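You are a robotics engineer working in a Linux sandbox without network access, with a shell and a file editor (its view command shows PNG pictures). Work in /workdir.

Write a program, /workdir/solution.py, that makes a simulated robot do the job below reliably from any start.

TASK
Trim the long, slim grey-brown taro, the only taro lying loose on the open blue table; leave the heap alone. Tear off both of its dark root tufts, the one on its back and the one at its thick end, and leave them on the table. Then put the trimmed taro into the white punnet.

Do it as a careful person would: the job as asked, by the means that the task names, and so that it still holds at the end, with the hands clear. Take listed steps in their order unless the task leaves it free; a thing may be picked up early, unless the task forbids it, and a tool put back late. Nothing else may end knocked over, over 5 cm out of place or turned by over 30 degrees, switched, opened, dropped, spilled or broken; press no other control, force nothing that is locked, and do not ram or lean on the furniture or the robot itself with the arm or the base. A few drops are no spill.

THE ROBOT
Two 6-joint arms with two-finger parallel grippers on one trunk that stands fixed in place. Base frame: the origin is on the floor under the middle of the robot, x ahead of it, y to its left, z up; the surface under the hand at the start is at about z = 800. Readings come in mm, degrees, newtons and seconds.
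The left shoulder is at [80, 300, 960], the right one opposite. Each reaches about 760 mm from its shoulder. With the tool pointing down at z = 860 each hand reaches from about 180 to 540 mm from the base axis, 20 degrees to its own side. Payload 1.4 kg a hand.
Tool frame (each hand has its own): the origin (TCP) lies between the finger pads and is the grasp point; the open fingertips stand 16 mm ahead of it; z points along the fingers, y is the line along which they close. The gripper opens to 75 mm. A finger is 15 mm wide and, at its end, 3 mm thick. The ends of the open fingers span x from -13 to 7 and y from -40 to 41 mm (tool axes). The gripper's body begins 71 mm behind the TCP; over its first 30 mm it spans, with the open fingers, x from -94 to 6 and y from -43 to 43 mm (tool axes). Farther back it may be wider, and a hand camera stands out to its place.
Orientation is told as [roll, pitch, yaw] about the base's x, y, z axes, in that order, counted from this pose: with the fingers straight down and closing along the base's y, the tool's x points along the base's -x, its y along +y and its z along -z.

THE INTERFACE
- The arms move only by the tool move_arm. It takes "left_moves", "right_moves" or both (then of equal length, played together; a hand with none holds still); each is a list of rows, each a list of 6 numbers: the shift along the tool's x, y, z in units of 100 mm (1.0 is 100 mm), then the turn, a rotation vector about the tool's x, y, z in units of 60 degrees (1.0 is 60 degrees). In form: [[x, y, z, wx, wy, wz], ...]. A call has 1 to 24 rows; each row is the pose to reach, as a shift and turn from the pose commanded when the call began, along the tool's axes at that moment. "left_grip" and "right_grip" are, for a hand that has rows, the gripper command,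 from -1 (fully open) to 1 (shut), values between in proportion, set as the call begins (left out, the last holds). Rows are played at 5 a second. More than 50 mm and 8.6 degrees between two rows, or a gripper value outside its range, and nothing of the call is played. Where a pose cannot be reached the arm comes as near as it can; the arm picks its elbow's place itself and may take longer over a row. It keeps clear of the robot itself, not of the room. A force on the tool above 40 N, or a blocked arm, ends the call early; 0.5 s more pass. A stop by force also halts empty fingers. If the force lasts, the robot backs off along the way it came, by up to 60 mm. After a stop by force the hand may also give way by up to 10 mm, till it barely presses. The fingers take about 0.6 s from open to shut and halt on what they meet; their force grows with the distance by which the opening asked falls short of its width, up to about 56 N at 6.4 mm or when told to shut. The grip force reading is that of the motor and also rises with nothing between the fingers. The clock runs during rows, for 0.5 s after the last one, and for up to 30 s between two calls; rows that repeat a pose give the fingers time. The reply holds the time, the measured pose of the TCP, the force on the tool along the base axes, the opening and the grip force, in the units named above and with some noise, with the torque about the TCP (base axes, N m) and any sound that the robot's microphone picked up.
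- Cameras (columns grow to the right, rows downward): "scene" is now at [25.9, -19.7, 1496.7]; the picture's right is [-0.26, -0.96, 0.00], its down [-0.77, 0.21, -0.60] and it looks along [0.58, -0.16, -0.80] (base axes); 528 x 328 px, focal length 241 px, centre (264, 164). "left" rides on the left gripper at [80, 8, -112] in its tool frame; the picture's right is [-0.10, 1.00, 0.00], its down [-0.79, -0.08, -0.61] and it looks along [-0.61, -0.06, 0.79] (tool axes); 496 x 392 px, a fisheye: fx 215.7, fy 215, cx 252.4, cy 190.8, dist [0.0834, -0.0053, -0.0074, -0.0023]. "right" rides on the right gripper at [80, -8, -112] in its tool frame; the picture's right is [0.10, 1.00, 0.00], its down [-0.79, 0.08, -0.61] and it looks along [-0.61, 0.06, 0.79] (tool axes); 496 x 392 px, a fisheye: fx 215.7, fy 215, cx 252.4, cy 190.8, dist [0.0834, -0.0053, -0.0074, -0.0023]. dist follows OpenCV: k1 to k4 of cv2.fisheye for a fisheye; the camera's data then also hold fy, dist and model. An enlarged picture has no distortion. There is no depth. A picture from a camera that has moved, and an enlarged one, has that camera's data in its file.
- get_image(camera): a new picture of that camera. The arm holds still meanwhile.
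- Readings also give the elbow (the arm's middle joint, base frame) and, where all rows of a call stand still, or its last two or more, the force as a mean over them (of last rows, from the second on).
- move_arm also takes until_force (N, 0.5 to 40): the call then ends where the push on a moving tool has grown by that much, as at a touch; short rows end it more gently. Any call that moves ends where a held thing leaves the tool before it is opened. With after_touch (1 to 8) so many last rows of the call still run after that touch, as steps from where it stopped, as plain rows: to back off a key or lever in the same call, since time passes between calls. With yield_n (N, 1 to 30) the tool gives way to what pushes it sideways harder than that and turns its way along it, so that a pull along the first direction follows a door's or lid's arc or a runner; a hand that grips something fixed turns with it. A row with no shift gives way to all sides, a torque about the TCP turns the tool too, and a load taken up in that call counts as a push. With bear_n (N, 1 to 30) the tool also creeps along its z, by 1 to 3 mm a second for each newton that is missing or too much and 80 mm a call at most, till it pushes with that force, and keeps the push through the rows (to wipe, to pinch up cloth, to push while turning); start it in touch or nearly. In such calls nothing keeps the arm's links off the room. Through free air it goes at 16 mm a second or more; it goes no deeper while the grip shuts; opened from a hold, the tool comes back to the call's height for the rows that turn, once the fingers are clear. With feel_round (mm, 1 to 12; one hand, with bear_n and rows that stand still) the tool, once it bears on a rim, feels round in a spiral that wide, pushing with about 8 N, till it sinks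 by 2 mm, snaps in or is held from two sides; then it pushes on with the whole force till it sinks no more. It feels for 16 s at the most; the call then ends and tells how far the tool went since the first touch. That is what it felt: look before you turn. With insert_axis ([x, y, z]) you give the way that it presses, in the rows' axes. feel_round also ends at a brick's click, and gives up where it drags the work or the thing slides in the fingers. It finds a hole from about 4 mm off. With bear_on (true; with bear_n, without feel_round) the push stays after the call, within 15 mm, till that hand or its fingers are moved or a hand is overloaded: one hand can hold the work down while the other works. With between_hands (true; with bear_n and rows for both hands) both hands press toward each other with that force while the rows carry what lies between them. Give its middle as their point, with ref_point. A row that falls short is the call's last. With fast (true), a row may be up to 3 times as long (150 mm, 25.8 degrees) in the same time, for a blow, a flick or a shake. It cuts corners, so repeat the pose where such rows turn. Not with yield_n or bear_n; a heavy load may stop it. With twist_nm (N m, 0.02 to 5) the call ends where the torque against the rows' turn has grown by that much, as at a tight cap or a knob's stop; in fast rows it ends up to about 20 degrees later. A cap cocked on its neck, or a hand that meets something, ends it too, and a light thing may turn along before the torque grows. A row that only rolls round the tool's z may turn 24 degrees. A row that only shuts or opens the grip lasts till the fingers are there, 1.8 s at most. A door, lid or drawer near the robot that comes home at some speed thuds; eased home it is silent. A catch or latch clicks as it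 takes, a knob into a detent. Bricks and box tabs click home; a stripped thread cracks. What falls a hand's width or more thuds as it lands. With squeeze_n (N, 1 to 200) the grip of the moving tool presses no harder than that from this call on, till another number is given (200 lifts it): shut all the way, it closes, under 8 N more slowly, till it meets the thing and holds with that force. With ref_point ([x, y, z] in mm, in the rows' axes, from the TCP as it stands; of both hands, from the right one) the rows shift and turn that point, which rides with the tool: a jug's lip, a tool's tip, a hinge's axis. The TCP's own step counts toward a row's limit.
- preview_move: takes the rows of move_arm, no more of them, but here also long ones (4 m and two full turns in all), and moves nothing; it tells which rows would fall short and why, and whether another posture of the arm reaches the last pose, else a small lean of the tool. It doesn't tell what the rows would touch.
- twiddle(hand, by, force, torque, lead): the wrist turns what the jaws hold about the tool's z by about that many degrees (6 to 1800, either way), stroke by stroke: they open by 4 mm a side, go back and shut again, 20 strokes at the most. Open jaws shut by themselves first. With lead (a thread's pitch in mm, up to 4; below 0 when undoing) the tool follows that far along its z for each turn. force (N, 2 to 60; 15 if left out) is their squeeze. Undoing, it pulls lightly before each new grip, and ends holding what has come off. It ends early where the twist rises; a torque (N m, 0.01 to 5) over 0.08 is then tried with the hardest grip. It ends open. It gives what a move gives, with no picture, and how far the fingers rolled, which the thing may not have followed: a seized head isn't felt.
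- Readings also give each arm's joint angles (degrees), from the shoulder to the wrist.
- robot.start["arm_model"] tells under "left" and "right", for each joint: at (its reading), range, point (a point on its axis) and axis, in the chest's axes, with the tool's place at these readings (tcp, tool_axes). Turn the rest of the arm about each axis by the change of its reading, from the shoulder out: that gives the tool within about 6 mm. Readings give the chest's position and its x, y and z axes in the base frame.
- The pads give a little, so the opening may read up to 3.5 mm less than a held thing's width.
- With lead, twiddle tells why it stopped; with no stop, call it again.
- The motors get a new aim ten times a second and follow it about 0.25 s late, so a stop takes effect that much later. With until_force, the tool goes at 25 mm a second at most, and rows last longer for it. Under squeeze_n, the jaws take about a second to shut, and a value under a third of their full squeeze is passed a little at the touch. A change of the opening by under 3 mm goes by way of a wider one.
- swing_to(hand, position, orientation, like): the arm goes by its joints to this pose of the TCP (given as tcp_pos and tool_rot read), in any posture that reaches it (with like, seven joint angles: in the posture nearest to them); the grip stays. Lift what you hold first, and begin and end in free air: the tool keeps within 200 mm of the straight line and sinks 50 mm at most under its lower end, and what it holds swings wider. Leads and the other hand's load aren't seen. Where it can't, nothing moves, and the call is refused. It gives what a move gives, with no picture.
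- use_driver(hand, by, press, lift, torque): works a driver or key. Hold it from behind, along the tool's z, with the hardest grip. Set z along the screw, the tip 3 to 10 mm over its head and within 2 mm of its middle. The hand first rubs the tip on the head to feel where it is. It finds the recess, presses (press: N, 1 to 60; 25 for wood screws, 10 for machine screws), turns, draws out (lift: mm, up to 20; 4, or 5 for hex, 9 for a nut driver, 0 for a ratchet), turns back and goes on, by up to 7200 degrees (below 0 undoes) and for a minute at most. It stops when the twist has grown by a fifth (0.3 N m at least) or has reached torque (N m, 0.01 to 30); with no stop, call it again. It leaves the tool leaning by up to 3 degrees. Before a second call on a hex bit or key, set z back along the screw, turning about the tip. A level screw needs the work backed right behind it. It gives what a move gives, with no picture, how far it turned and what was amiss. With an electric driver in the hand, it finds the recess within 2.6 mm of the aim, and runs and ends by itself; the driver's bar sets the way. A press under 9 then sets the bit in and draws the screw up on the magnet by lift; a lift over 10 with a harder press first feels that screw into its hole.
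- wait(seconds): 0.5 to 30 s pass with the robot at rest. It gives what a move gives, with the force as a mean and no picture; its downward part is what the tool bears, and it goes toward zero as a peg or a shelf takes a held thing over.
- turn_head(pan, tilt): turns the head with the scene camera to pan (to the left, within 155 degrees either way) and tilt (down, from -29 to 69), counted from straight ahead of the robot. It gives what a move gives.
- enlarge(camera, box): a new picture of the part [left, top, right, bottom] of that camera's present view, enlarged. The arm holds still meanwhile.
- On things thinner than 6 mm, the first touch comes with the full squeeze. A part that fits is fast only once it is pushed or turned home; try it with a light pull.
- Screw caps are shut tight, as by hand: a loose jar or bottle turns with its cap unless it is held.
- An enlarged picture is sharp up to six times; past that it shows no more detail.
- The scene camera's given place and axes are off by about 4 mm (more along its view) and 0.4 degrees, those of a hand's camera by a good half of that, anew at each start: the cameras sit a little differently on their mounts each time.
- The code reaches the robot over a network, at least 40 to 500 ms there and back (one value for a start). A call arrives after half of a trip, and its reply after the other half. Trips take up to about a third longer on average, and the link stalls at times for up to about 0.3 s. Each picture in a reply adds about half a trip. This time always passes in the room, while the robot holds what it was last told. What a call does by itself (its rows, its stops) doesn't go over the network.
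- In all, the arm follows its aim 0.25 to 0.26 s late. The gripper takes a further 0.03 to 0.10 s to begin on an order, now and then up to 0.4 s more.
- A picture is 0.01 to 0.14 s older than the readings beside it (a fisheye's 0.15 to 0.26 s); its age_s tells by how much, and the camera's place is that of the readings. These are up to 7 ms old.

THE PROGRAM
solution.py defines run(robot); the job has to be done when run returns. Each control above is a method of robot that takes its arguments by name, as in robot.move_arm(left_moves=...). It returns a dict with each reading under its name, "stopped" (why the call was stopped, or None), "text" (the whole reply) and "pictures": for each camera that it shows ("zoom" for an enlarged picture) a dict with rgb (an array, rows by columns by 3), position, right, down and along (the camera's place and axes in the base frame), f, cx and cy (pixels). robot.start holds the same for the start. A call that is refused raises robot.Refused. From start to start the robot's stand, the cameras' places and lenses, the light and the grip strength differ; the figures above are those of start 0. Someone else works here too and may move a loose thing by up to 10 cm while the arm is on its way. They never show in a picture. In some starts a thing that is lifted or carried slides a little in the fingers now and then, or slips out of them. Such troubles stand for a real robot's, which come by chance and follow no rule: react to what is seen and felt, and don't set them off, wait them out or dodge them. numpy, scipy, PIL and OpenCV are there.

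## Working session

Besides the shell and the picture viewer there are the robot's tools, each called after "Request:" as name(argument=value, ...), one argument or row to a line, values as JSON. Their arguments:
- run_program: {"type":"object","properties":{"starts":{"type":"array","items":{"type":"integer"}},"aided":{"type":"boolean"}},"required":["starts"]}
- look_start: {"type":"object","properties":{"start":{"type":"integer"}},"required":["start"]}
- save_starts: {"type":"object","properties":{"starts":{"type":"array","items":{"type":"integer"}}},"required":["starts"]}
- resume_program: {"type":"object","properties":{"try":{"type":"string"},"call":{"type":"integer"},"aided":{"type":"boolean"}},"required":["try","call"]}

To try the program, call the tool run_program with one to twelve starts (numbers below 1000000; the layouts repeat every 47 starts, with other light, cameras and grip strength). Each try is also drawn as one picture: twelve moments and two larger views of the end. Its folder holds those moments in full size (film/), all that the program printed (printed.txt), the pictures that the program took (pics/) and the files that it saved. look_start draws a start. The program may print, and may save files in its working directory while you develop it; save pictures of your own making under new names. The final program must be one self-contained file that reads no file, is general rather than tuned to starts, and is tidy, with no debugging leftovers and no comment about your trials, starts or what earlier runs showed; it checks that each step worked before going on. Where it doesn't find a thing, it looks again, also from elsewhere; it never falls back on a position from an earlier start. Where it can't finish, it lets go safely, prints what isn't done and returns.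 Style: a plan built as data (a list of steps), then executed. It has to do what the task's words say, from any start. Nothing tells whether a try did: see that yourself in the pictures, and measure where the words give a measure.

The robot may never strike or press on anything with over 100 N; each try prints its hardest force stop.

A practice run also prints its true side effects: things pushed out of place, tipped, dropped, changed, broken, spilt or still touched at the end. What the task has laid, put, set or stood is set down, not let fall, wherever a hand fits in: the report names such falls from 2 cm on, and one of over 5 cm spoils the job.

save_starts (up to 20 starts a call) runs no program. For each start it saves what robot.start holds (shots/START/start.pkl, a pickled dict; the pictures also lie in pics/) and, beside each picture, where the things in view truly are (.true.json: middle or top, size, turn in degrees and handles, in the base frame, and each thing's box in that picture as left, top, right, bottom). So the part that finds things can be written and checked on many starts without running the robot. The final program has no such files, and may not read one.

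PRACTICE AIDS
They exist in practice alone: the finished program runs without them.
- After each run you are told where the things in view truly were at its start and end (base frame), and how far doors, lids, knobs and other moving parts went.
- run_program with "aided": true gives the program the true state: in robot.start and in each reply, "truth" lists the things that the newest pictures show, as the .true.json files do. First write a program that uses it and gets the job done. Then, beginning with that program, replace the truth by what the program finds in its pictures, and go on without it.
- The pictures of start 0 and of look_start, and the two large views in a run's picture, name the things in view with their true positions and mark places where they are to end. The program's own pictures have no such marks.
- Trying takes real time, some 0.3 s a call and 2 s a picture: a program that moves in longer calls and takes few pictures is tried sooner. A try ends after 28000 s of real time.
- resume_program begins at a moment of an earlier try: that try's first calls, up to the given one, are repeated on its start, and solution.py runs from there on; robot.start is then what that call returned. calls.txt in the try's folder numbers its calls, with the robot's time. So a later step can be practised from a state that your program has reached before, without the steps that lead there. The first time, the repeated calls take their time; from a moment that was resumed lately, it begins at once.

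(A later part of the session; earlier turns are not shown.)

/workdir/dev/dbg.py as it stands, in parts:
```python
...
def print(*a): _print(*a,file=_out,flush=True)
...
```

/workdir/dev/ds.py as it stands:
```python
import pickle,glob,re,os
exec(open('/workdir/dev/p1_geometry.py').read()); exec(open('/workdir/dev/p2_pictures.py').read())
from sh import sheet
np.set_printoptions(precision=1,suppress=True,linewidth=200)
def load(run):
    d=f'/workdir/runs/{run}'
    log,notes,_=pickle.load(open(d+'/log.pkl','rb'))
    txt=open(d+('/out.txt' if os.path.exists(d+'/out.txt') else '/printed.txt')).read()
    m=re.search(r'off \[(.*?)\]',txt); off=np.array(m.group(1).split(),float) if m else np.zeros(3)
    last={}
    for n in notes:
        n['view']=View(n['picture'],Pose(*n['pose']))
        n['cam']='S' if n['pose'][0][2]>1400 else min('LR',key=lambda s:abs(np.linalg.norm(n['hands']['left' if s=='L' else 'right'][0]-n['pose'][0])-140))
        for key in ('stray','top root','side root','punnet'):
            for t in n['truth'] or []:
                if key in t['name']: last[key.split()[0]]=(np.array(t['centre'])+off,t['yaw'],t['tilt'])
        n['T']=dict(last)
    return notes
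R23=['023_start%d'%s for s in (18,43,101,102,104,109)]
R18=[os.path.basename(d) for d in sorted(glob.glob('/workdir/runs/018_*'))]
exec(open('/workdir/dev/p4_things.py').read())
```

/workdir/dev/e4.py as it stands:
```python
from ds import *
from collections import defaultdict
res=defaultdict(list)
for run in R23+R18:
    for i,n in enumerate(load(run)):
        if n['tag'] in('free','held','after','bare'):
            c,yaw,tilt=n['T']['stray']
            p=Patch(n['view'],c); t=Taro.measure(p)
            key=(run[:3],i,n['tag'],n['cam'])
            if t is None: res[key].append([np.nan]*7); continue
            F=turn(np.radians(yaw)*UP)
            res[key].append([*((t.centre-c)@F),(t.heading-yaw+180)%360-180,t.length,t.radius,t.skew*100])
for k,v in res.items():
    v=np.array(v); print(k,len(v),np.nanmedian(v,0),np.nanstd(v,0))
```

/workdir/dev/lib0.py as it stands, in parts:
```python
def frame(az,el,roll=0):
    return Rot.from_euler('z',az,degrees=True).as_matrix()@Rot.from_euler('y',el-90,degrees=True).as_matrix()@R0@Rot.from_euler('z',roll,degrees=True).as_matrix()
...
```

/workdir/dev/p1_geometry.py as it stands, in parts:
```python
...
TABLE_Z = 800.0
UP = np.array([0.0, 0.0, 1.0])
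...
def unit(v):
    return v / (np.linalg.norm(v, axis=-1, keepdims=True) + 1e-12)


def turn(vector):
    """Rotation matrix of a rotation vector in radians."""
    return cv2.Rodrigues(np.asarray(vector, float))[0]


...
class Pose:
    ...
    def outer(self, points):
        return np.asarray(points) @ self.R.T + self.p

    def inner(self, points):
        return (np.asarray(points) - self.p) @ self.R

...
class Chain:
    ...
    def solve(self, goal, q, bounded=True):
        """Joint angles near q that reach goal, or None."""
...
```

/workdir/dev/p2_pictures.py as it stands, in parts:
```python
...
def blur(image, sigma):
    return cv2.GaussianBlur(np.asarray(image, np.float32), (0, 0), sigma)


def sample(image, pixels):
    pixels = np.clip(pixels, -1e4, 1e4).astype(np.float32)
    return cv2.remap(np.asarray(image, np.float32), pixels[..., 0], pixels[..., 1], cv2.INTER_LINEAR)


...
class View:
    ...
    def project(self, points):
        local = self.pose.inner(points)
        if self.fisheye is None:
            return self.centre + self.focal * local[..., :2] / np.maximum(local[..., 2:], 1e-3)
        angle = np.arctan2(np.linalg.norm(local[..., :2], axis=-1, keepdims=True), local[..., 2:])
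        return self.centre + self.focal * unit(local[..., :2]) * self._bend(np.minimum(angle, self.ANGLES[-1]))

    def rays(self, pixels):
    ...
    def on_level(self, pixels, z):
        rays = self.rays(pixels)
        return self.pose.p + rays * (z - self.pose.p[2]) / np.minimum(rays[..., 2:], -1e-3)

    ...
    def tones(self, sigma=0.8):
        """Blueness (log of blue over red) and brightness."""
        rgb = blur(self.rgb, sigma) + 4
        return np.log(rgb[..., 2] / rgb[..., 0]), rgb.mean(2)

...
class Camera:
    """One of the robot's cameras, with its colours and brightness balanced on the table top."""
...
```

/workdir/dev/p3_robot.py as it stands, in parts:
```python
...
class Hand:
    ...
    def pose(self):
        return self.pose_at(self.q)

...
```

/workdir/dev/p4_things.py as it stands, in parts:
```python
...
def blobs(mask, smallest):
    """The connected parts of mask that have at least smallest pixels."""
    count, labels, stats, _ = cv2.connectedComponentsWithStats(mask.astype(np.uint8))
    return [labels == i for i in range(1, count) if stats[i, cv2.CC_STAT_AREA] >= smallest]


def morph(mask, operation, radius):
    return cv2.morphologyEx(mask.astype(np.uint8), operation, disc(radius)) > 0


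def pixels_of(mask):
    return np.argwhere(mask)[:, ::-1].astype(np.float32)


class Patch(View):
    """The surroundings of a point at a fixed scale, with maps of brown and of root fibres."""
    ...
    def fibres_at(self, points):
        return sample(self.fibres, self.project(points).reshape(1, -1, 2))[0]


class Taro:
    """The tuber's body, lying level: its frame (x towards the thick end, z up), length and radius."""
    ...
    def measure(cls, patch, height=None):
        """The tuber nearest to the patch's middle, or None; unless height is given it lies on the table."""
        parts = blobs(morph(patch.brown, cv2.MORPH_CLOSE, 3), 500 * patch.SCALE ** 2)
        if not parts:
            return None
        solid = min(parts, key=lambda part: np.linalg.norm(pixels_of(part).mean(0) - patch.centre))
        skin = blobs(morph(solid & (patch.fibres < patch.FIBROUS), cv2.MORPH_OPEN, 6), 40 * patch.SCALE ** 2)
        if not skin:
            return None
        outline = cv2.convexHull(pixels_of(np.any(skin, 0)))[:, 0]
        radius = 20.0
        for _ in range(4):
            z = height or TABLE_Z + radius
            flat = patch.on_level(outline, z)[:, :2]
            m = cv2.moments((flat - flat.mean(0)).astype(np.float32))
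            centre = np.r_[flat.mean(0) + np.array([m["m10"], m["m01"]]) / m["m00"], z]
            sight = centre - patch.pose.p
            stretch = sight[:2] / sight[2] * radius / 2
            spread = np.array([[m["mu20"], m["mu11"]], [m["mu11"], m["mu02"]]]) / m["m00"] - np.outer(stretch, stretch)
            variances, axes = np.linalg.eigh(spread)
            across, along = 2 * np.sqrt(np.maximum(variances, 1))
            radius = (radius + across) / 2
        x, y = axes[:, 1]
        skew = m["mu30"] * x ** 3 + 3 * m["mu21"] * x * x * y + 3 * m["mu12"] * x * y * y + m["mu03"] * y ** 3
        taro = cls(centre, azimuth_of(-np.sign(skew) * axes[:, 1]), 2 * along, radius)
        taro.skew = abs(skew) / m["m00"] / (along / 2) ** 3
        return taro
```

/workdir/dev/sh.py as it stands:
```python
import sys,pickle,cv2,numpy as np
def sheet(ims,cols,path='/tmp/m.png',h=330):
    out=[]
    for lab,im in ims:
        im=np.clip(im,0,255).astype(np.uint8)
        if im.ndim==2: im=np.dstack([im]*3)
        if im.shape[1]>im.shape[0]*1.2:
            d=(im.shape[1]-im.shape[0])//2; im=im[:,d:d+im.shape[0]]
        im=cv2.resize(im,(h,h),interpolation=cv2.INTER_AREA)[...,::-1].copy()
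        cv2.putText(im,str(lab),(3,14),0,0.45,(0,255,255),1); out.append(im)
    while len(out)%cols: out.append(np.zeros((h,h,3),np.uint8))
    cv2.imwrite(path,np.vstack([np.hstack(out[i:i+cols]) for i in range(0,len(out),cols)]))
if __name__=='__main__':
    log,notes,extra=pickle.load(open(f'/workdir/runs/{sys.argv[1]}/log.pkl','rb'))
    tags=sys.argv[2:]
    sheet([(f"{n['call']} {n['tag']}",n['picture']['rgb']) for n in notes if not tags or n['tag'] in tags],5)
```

View /tmp/m.png

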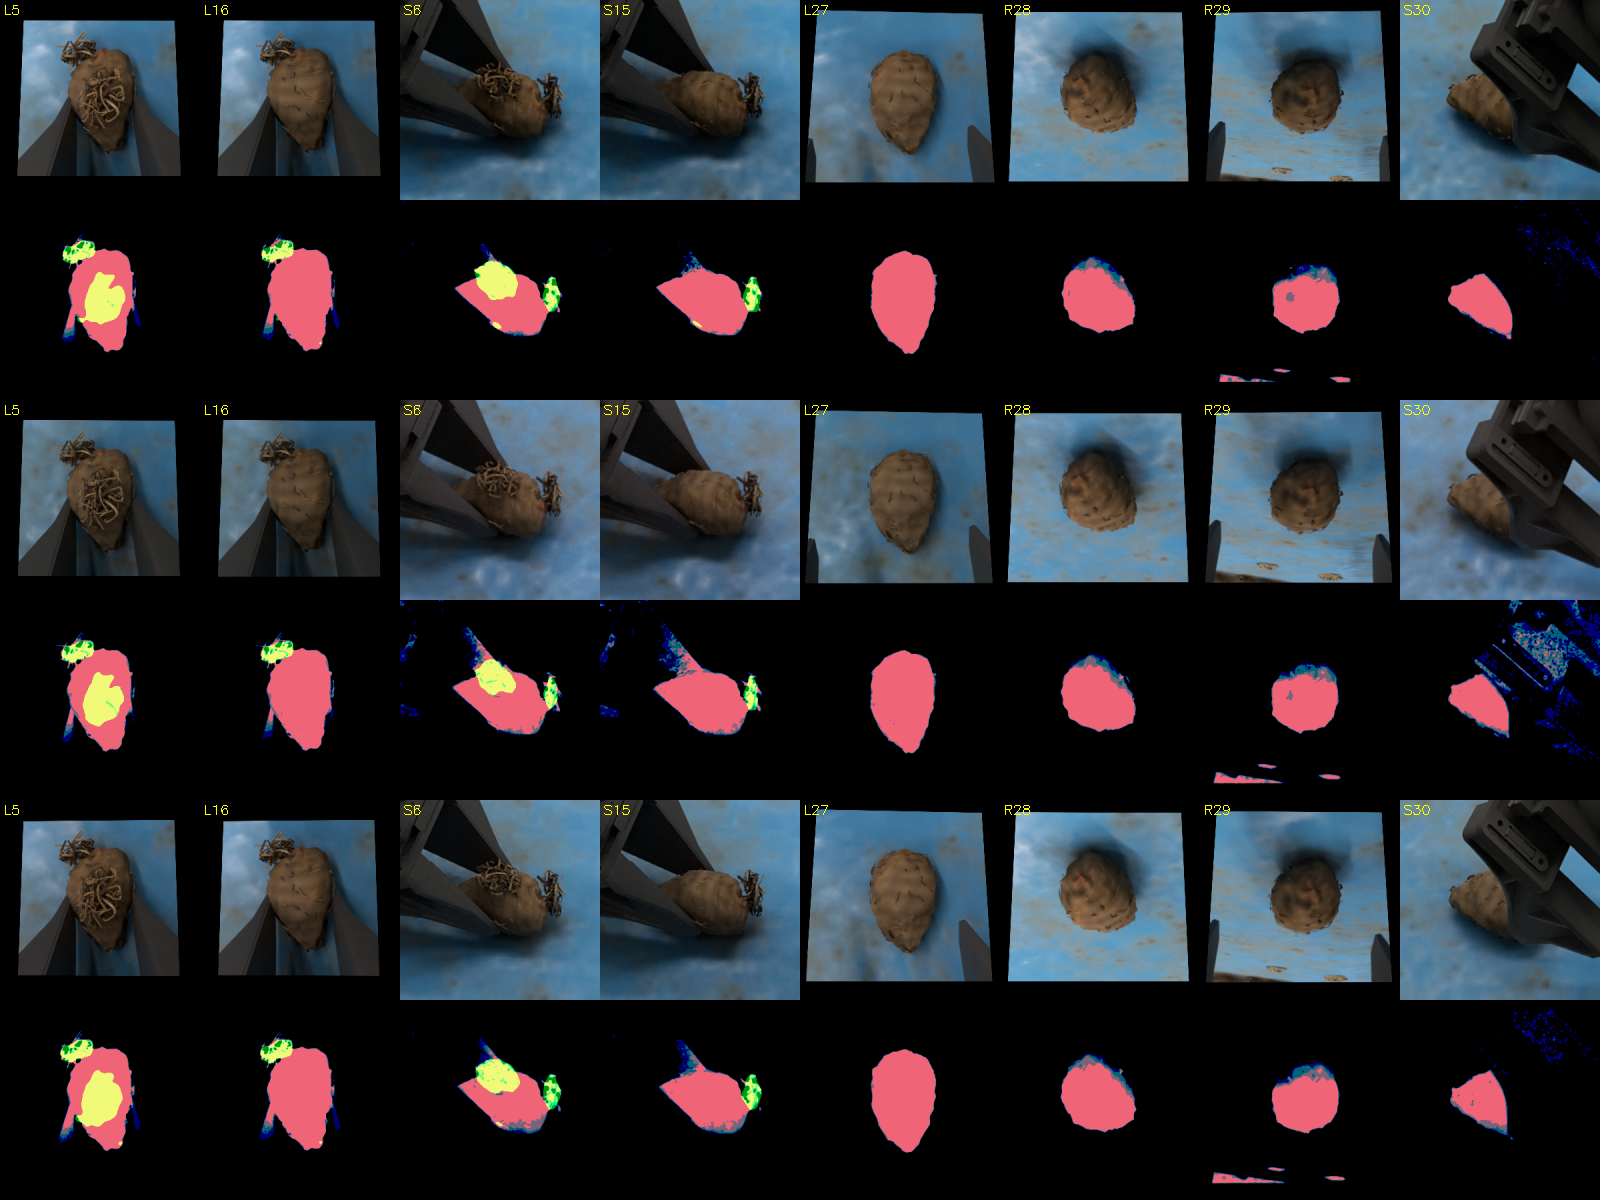

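```bash
cd /workdir/dev; python3 - <<'E'
s=open('p4_things.py').read()
s=s.replace("parts = blobs(morph(patch.brown, cv2.MORPH_CLOSE, 3), 500 * patch.SCALE ** 2)",
"""filled = morph(patch.brown | (patch.fibres > patch.FIBROUS), cv2.MORPH_CLOSE, 2)
        parts = blobs(morph(filled, cv2.MORPH_OPEN, 4.5 * patch.SCALE), 500 * patch.SCALE ** 2)""")
s+='''
    def level(self, points):
        """1 on the skin, less inside and more outside."""
        return np.linalg.norm(self.frame.inner(points) / self.halves, axis=-1)

    def hides(self, points, eye):
        """Whether the body lies between points and eye."""
        start, end = self.frame.inner(points) / self.halves, self.frame.inner(eye) / self.halves
        way = unit(end - start)
        nearest = start + way * np.maximum(0, -(start * way).sum(-1, keepdims=True))
        return np.linalg.norm(nearest, axis=-1) < 0.8

    def tufts(self, patches):
        """The middles of the root tufts that two or more of the patches show on the body."""
        steps = np.arange(-50, 51, 2.0)
        points = self.frame.outer(np.array(list(itertools.product(steps, steps[6:-6], steps[6:-6]))))
        off_skin = np.linalg.norm(points - self.centre, axis=1) * (1 - 1 / np.maximum(self.level(points), 0.1))
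        points = points[(2 < off_skin) & (off_skin < 13) & (points[:, 2] > TABLE_Z + 4)]
        seen = np.array([~self.hides(points, patch.pose.p) for patch in patches])
        fibres = np.array([patch.fibres_at(points) for patch in patches])
        votes = np.where(seen, fibres, 1).min(0) * (seen.sum(0) >= 2)
        found = []
        while votes.max() > 0.8 * Patch.FIBROUS and len(found) < 2:
            best = votes.argmax()
            found.append((triangulate(list(itertools.compress(patches, seen[:, best])), points[best]),votes.max()))
            votes[np.linalg.norm(points - found[-1][0], axis=1) < 24] = 0
        return found


def triangulate(patches, point):
    """The middle of the clump of fibres near point."""
    for _ in range(4):
        normal, side = 0.001 * np.eye(3), 0.001 * point
        for patch in patches:
            pixels = patch.pixels()
            near = np.linalg.norm(pixels - patch.project(point), axis=-1) < 18 * patch.SCALE
            weights = near * np.clip(patch.fibres - 0.7 * patch.FIBROUS, 1e-9, 0.1)
            ray = patch.rays(np.tensordot(weights, pixels) / weights.sum())
            across = np.eye(3) - np.outer(ray, ray)
            normal, side = normal + across, side + across @ patch.pose.p
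        point = np.linalg.solve(normal, side)
    return point
'''
s=s.replace("return sample(self.fibres, self.project(points).reshape(1, -1, 2))[0]","""u, v = np.clip(np.round(self.project(points)), 0, self.size - 1).astype(int).T
        return self.fibres[v, u]""")
open('p4_things.py','w').write(s)
E
sed -i 's/R23+R18/R23/; s/if n\[.tag.\] in(.free.,.held.,.after.,.bare.):/if n["tag"] in("free","held","after","bare") and (n["cam"]=="L" or i==0):/' e4.py; python3 e4.py
cat > e6.py <<'E'
from ds import *
from collections import defaultdict
import time
res=defaultdict(list)
for run in R23:
    N=load(run)
    for name,ti,idx in [('free LS',3,[3,0]),('LS',5,[5,6]),('L R1',5,[5,7]),('L R2',5,[5,8]),('L R1 S',5,[5,7,6]),('L R2 S',5,[5,8,6]),('LRRS',5,[5,6,7,8]),('LRR',5,[5,7,8]),('2 LS',16,[16,19]),('2 LR1',16,[16,17]),('2 LR2',16,[16,18]),('2 LRRS',16,[16,17,18,19]),('3 LS',26,[26,25])]:
        T=N[idx[-1]]['T']; c,yaw,_=T['stray']
        t=Taro.measure(Patch(N[ti]['view'],c)); F=turn(np.radians(yaw)*UP)
        t0=time.time(); fs=t.tufts([Patch(N[i]['view'],t.centre) for i in idx]); dt=time.time()-t0
        for p,v in fs:
            k=min(('top','side'),key=lambda k:np.linalg.norm(p-T[k][0]))
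            res[name,k].append([*((p-T[k][0])@F),*t.frame.inner(p),100*v])
print(dt)
for k,v in res.items():
    v=np.array(v); print(k,len(v),np.mean(v,0),np.std(v,0))
E
python3 e6.py
```

```text
('023', 0, 'free', 'S') 6 [ 2.1 -0.1  0.5  5.9 60.8 17.4 16.3] [0.2 0.4 0.2 0.6 0.7 0.2 0.7]
('023', 2, 'free', 'L') 6 [ 2.4 -1.   2.7 -0.4 60.4 19.7 18.8] [0.8 0.4 0.2 0.3 0.5 0.2 0.5]
('023', 3, 'free', 'L') 6 [ 2.5 -0.6  2.7 -1.6 60.4 19.6 16.6] [0.2 0.2 0.1 0.5 0.5 0.1 0.3]
('023', 5, 'held', 'L') 6 [ 2.2 -1.5  1.9 -5.7 58.8 19.5 10.3] [0.8 0.5 1.2 1.1 0.8 0.2 2.4]
('023', 16, 'after', 'L') 6 [ 2.6 -1.6 -0.3 -6.1 59.5 19.7 10.8] [0.7 0.6 1.1 1.1 0.7 0.1 1.6]
('023', 26, 'after', 'L') 6 [ 2.5 -1.5  1.1 -6.  59.3 19.5 11. ] [0.8 0.5 1.8 0.7 1.  0.2 1.4]
('023', 27, 'bare', 'L') 6 [ 1.5 -2.2  2.4 -0.8 59.9 19.4 12.1] [0.7 0.6 0.3 1.5 0.6 0.1 2.5]
0.0811154842376709
('free LS', 'top') 6 [-1.5 -2.3 -5.1 -1.9 -0.7 20.2 56.1] [0.2 0.2 0.7 0.1 0.1 0.7 3.7]
('free LS', 'side') 6 [-6.2 -2.5 -0.9 26.  10.8  2.4 54.7] [0.6 0.2 0.5 0.5 0.4 0.5 2. ]
('LS', 'top') 6 [-2.7 -3.  -1.6 -3.2 -0.9 24.9 66.6] [0.6 0.7 0.7 0.5 0.2 1.7 3.9]
('LS', 'side') 6 [-5.5 -2.4 -0.  25.8 12.8  4.  55.1] [0.7 0.5 0.6 0.5 0.3 1.4 3.3]
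('L R1', 'top') 6 [-2.4 -2.  -3.7 -3.   0.2 22.7 62. ] [0.6 0.7 1.1 0.4 0.4 1.9 1.7]
('L R1', 'side') 6 [-5.8 -2.7 -2.3 25.7 12.8  1.8 54.4] [1.1 0.6 1.  0.6 0.3 1.5 1.4]
('L R2', 'side') 6 [-6.4 -3.5 -3.5 25.2 12.   0.8 55.8] [1.9 0.7 1.2 1.3 0.4 1.9 2.2]
('L R2', 'top') 6 [ 0.6 -2.4 -2.5 -0.1  0.5 24.  50.6] [8.  2.7 2.9 7.2 3.5 2.6 3.5]
('L R1 S', 'top') 6 [-2.6 -1.9 -3.7 -3.2  0.2 22.8 59.9] [0.6 0.9 1.  0.4 0.4 1.9 1.5]
('L R1 S', 'side') 6 [-5.4 -2.  -1.6 25.9 13.2  2.4 51.4] [0.6 0.5 0.7 0.4 0.4 1.4 2.8]
('L R2 S', 'side') 6 [-5.2 -2.1 -1.8 26.1 13.2  2.2 52. ] [0.7 0.4 0.5 0.4 0.4 1.4 3.7]
('L R2 S', 'top') 6 [-2.6 -2.8 -3.3 -3.2 -0.7 23.2 50.3] [0.6 0.8 0.4 0.5 0.2 1.4 3.9]
('LRRS', 'top') 6 [-2.2 -2.6 -3.4 -2.9 -0.1 23.1 48.3] [0.6 0.7 0.6 0.6 0.2 1.6 3.4]
('LRRS', 'side') 6 [-5.4 -2.6 -2.2 26.1 13.1  2.1 50.8] [0.9 0.6 0.8 0.4 0.5 1.3 3. ]
('LRR', 'side') 6 [-5.6 -3.  -2.7 25.9 12.7  1.6 53.8] [1.1 0.5 0.8 0.7 0.4 1.5 1.4]
('LRR', 'top') 6 [-2.  -2.8 -3.4 -2.6 -0.3 23.  49.1] [0.6 0.6 0.6 0.5 0.3 1.6 4.5]
('2 LS', 'side') 7 [-5.  -2.7  0.7 25.9 12.7  6.6 53.5] [0.7 0.9 0.9 0.3 0.3 1.8 5.9]
('2 LR1', 'side') 6 [-4.9 -2.3 -1.3 26.3 12.8  4.4 54.1] [0.8 0.5 0.5 0.2 0.2 1.5 1.8]
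('2 LR2', 'side') 6 [-4.1 -2.2 -2.3 26.8 13.   3.2 56. ] [1.  0.7 0.7 0.2 0.4 1.8 2.3]
('2 LRRS', 'side') 6 [-4.8 -2.1 -1.5 26.1 13.1  4.  51. ] [0.8 0.7 0.5 0.3 0.4 1.6 3. ]
```

```bash
cd /workdir/dev; cat > e7.py <<'E'
from ds import *
import json
class Fake:
    def __init__(s,pic): s.pic=pic
    def get_image(s,camera): return {'pictures':{camera:s.pic}}
from PIL import Image
def pic(path):
    d=json.load(open(path+'.json')); d['rgb']=np.array(Image.open(path+'.png').convert('RGB')); return d
def lumps(view):
    blueness, brightness = view.tones(0.6)
    found=[]
    for part in blobs(morph(blueness < -0.1, cv2.MORPH_OPEN, 1), 12):
        centre = view.on_level(pixels_of(part).mean(0), TABLE_Z + 15)
        scale=view.scale(centre)
        area = part.sum()/scale**2
        ring = morph(part, cv2.MORPH_DILATE, 20*scale) & ~morph(part, cv2.MORPH_DILATE, 6*scale)
        if area<6000 and (blueness[ring]>0.1).mean()>0.5:
            found.append((centre,area,np.median(brightness[part])/np.percentile(brightness[ring],75),(blueness[ring]>0.1).mean(),np.median(blueness[part])))
    return found
def whites(view):
    blueness, brightness = view.tones(0.6)
    out=[]
    for part in blobs((blur(view.rgb,0.6).min(2)>165)&(blueness<0.2), 100):
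        hull=cv2.convexHull(pixels_of(part))[:,0]
        flat=view.on_level(hull,855)[:,:2].astype(np.float32)
        c,(a,b),ang=cv2.minAreaRect(flat)
        if 60<min(a,b) and max(a,b)<300: out.append((np.array(c),np.array([max(a,b),min(a,b)]),(ang+(90 if b>a else 0))%180,round(cv2.contourArea(flat)/a/b,2),round(part.sum()/cv2.contourArea(hull),2)))
    return out
A=[];B=[];P=[];Q=[]
for s in range(50):
    f=sorted(glob.glob(f'/workdir/shots/{s}/pics/*scene.png'))[0][:-4]
    v=Camera(Fake(pic(f)),'scene').view
    T=json.load(open(f+'.true.json')); T=T if isinstance(T,list) else T['things']
    c=np.array([t for t in T if 'stray' in t['name']][0]['centre']); pc=np.array([t for t in T if 'punnet' in t['name']][0]['centre'])
    for l in lumps(v):
        (A if np.linalg.norm(l[0]-c)<25 else B).append([s,*(l[0]-c)[:2],l[1],100*l[2],100*l[3],100*l[4]])
    for w in whites(v):
        (P if np.linalg.norm(w[0]-pc[:2])<40 else Q).append([s,*(w[0]-pc[:2]),*w[1],w[2],100*w[3],100*w[4]])
for n,X in zip('ABPQ',(A,B,P,Q)):
    X=np.array(X); print(n,len(X)); print(X.min(0),np.median(X,0),X.max(0),sep='\n')
B=np.array(B); print(B[(B[:,3]>700)&(B[:,4]<62)]); print(B[(B[:,3]>150)&(B[:,4]<62)&(abs(B[:,1])<300)&(abs(B[:,2])<400)])
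print(np.array(Q)[::6])
E
python3 e7.py
```

```text
A 50
[   0.    -9.9  -15.7 1088.2   39.4   99.   -52.4]
[  24.5    2.5   -6.  1386.3   47.6  100.   -42.2]
[  49.    15.9    5.7 1654.4   53.4  100.   -35.1]
B 125
[   0.  -181.  -615.    65.7   20.    50.4  -44.3]
[ 24.  -38.4 375.7 634.6  79.7  68.3 -29.9]
[  49.   143.1 1338.  5890.8   98.2  100.   -10.5]
P 50
[  0.  -12.9 -11.7 185.7 136.2  88.   94.   93. ]
[ 24.5   1.7   0.4 190.7 142.   89.7  96.   97. ]
[ 49.   14.3  10.4 195.  146.9  90.8  98.   99. ]
Q 107
[    0.   -527.3 -2289.2   102.5    61.6     0.     55.     31. ]
[ 24.  312.1 254.3 211.5 157.3  38.5  84.  100. ]
[  49.   859.6 1445.7  289.8  253.5  180.    98.   110. ]
[]
[[  40.   -83.1  168.9  164.7   24.5   81.   -12. ]
 [  40.  -139.2  292.5  156.5   39.3   82.7  -11.5]]
[[   0.   353.   258.7  214.7  160.     0.8   97.   101. ]
 [   2.   331.7  242.2  204.3  157.8  180.    98.   100. ]
 [   5.   345.1  253.2  211.5  159.     0.1   96.   101. ]
 [   8.   329.9  234.3  209.5  155.2  179.2   97.   102. ]
 [  10.  -527.3  479.2  141.8   67.7   42.5   60.    56. ]
 [  12.    72.6 -540.9  224.6  219.   142.4   81.    96. ]
 [  15.   343.4  258.3  212.7  157.3    1.    97.   101. ]
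 [  17.  -475.2  496.9  124.9   63.3    5.2   58.    73. ]
 [  21.   153.   698.5  229.7  210.    28.    76.    97. ]
 [  24.  -467.3  474.   184.7   64.    39.9   63.    78. ]
 [  27.   310.3  636.6  238.5   80.5   32.    63.    43. ]
 [  29.  -450.6 -271.7  190.6   61.6  141.9   68.    69. ]
 [  33.   342.1  253.   212.6  159.1  180.    97.   100. ]
 [  36.   362.7  244.5  216.1  160.8    0.4   97.   102. ]
 [  38.    57.8  777.4  269.7  253.5  134.5   78.    85. ]
 [  42.   337.8  245.2  210.8  155.8  179.9   97.   104. ]
 [  45.   301.2  664.6  241.7  170.7   10.2   66.    38. ]
 [  47.    84.8 -450.3  190.7   98.3  173.3   69.   100. ]]
```

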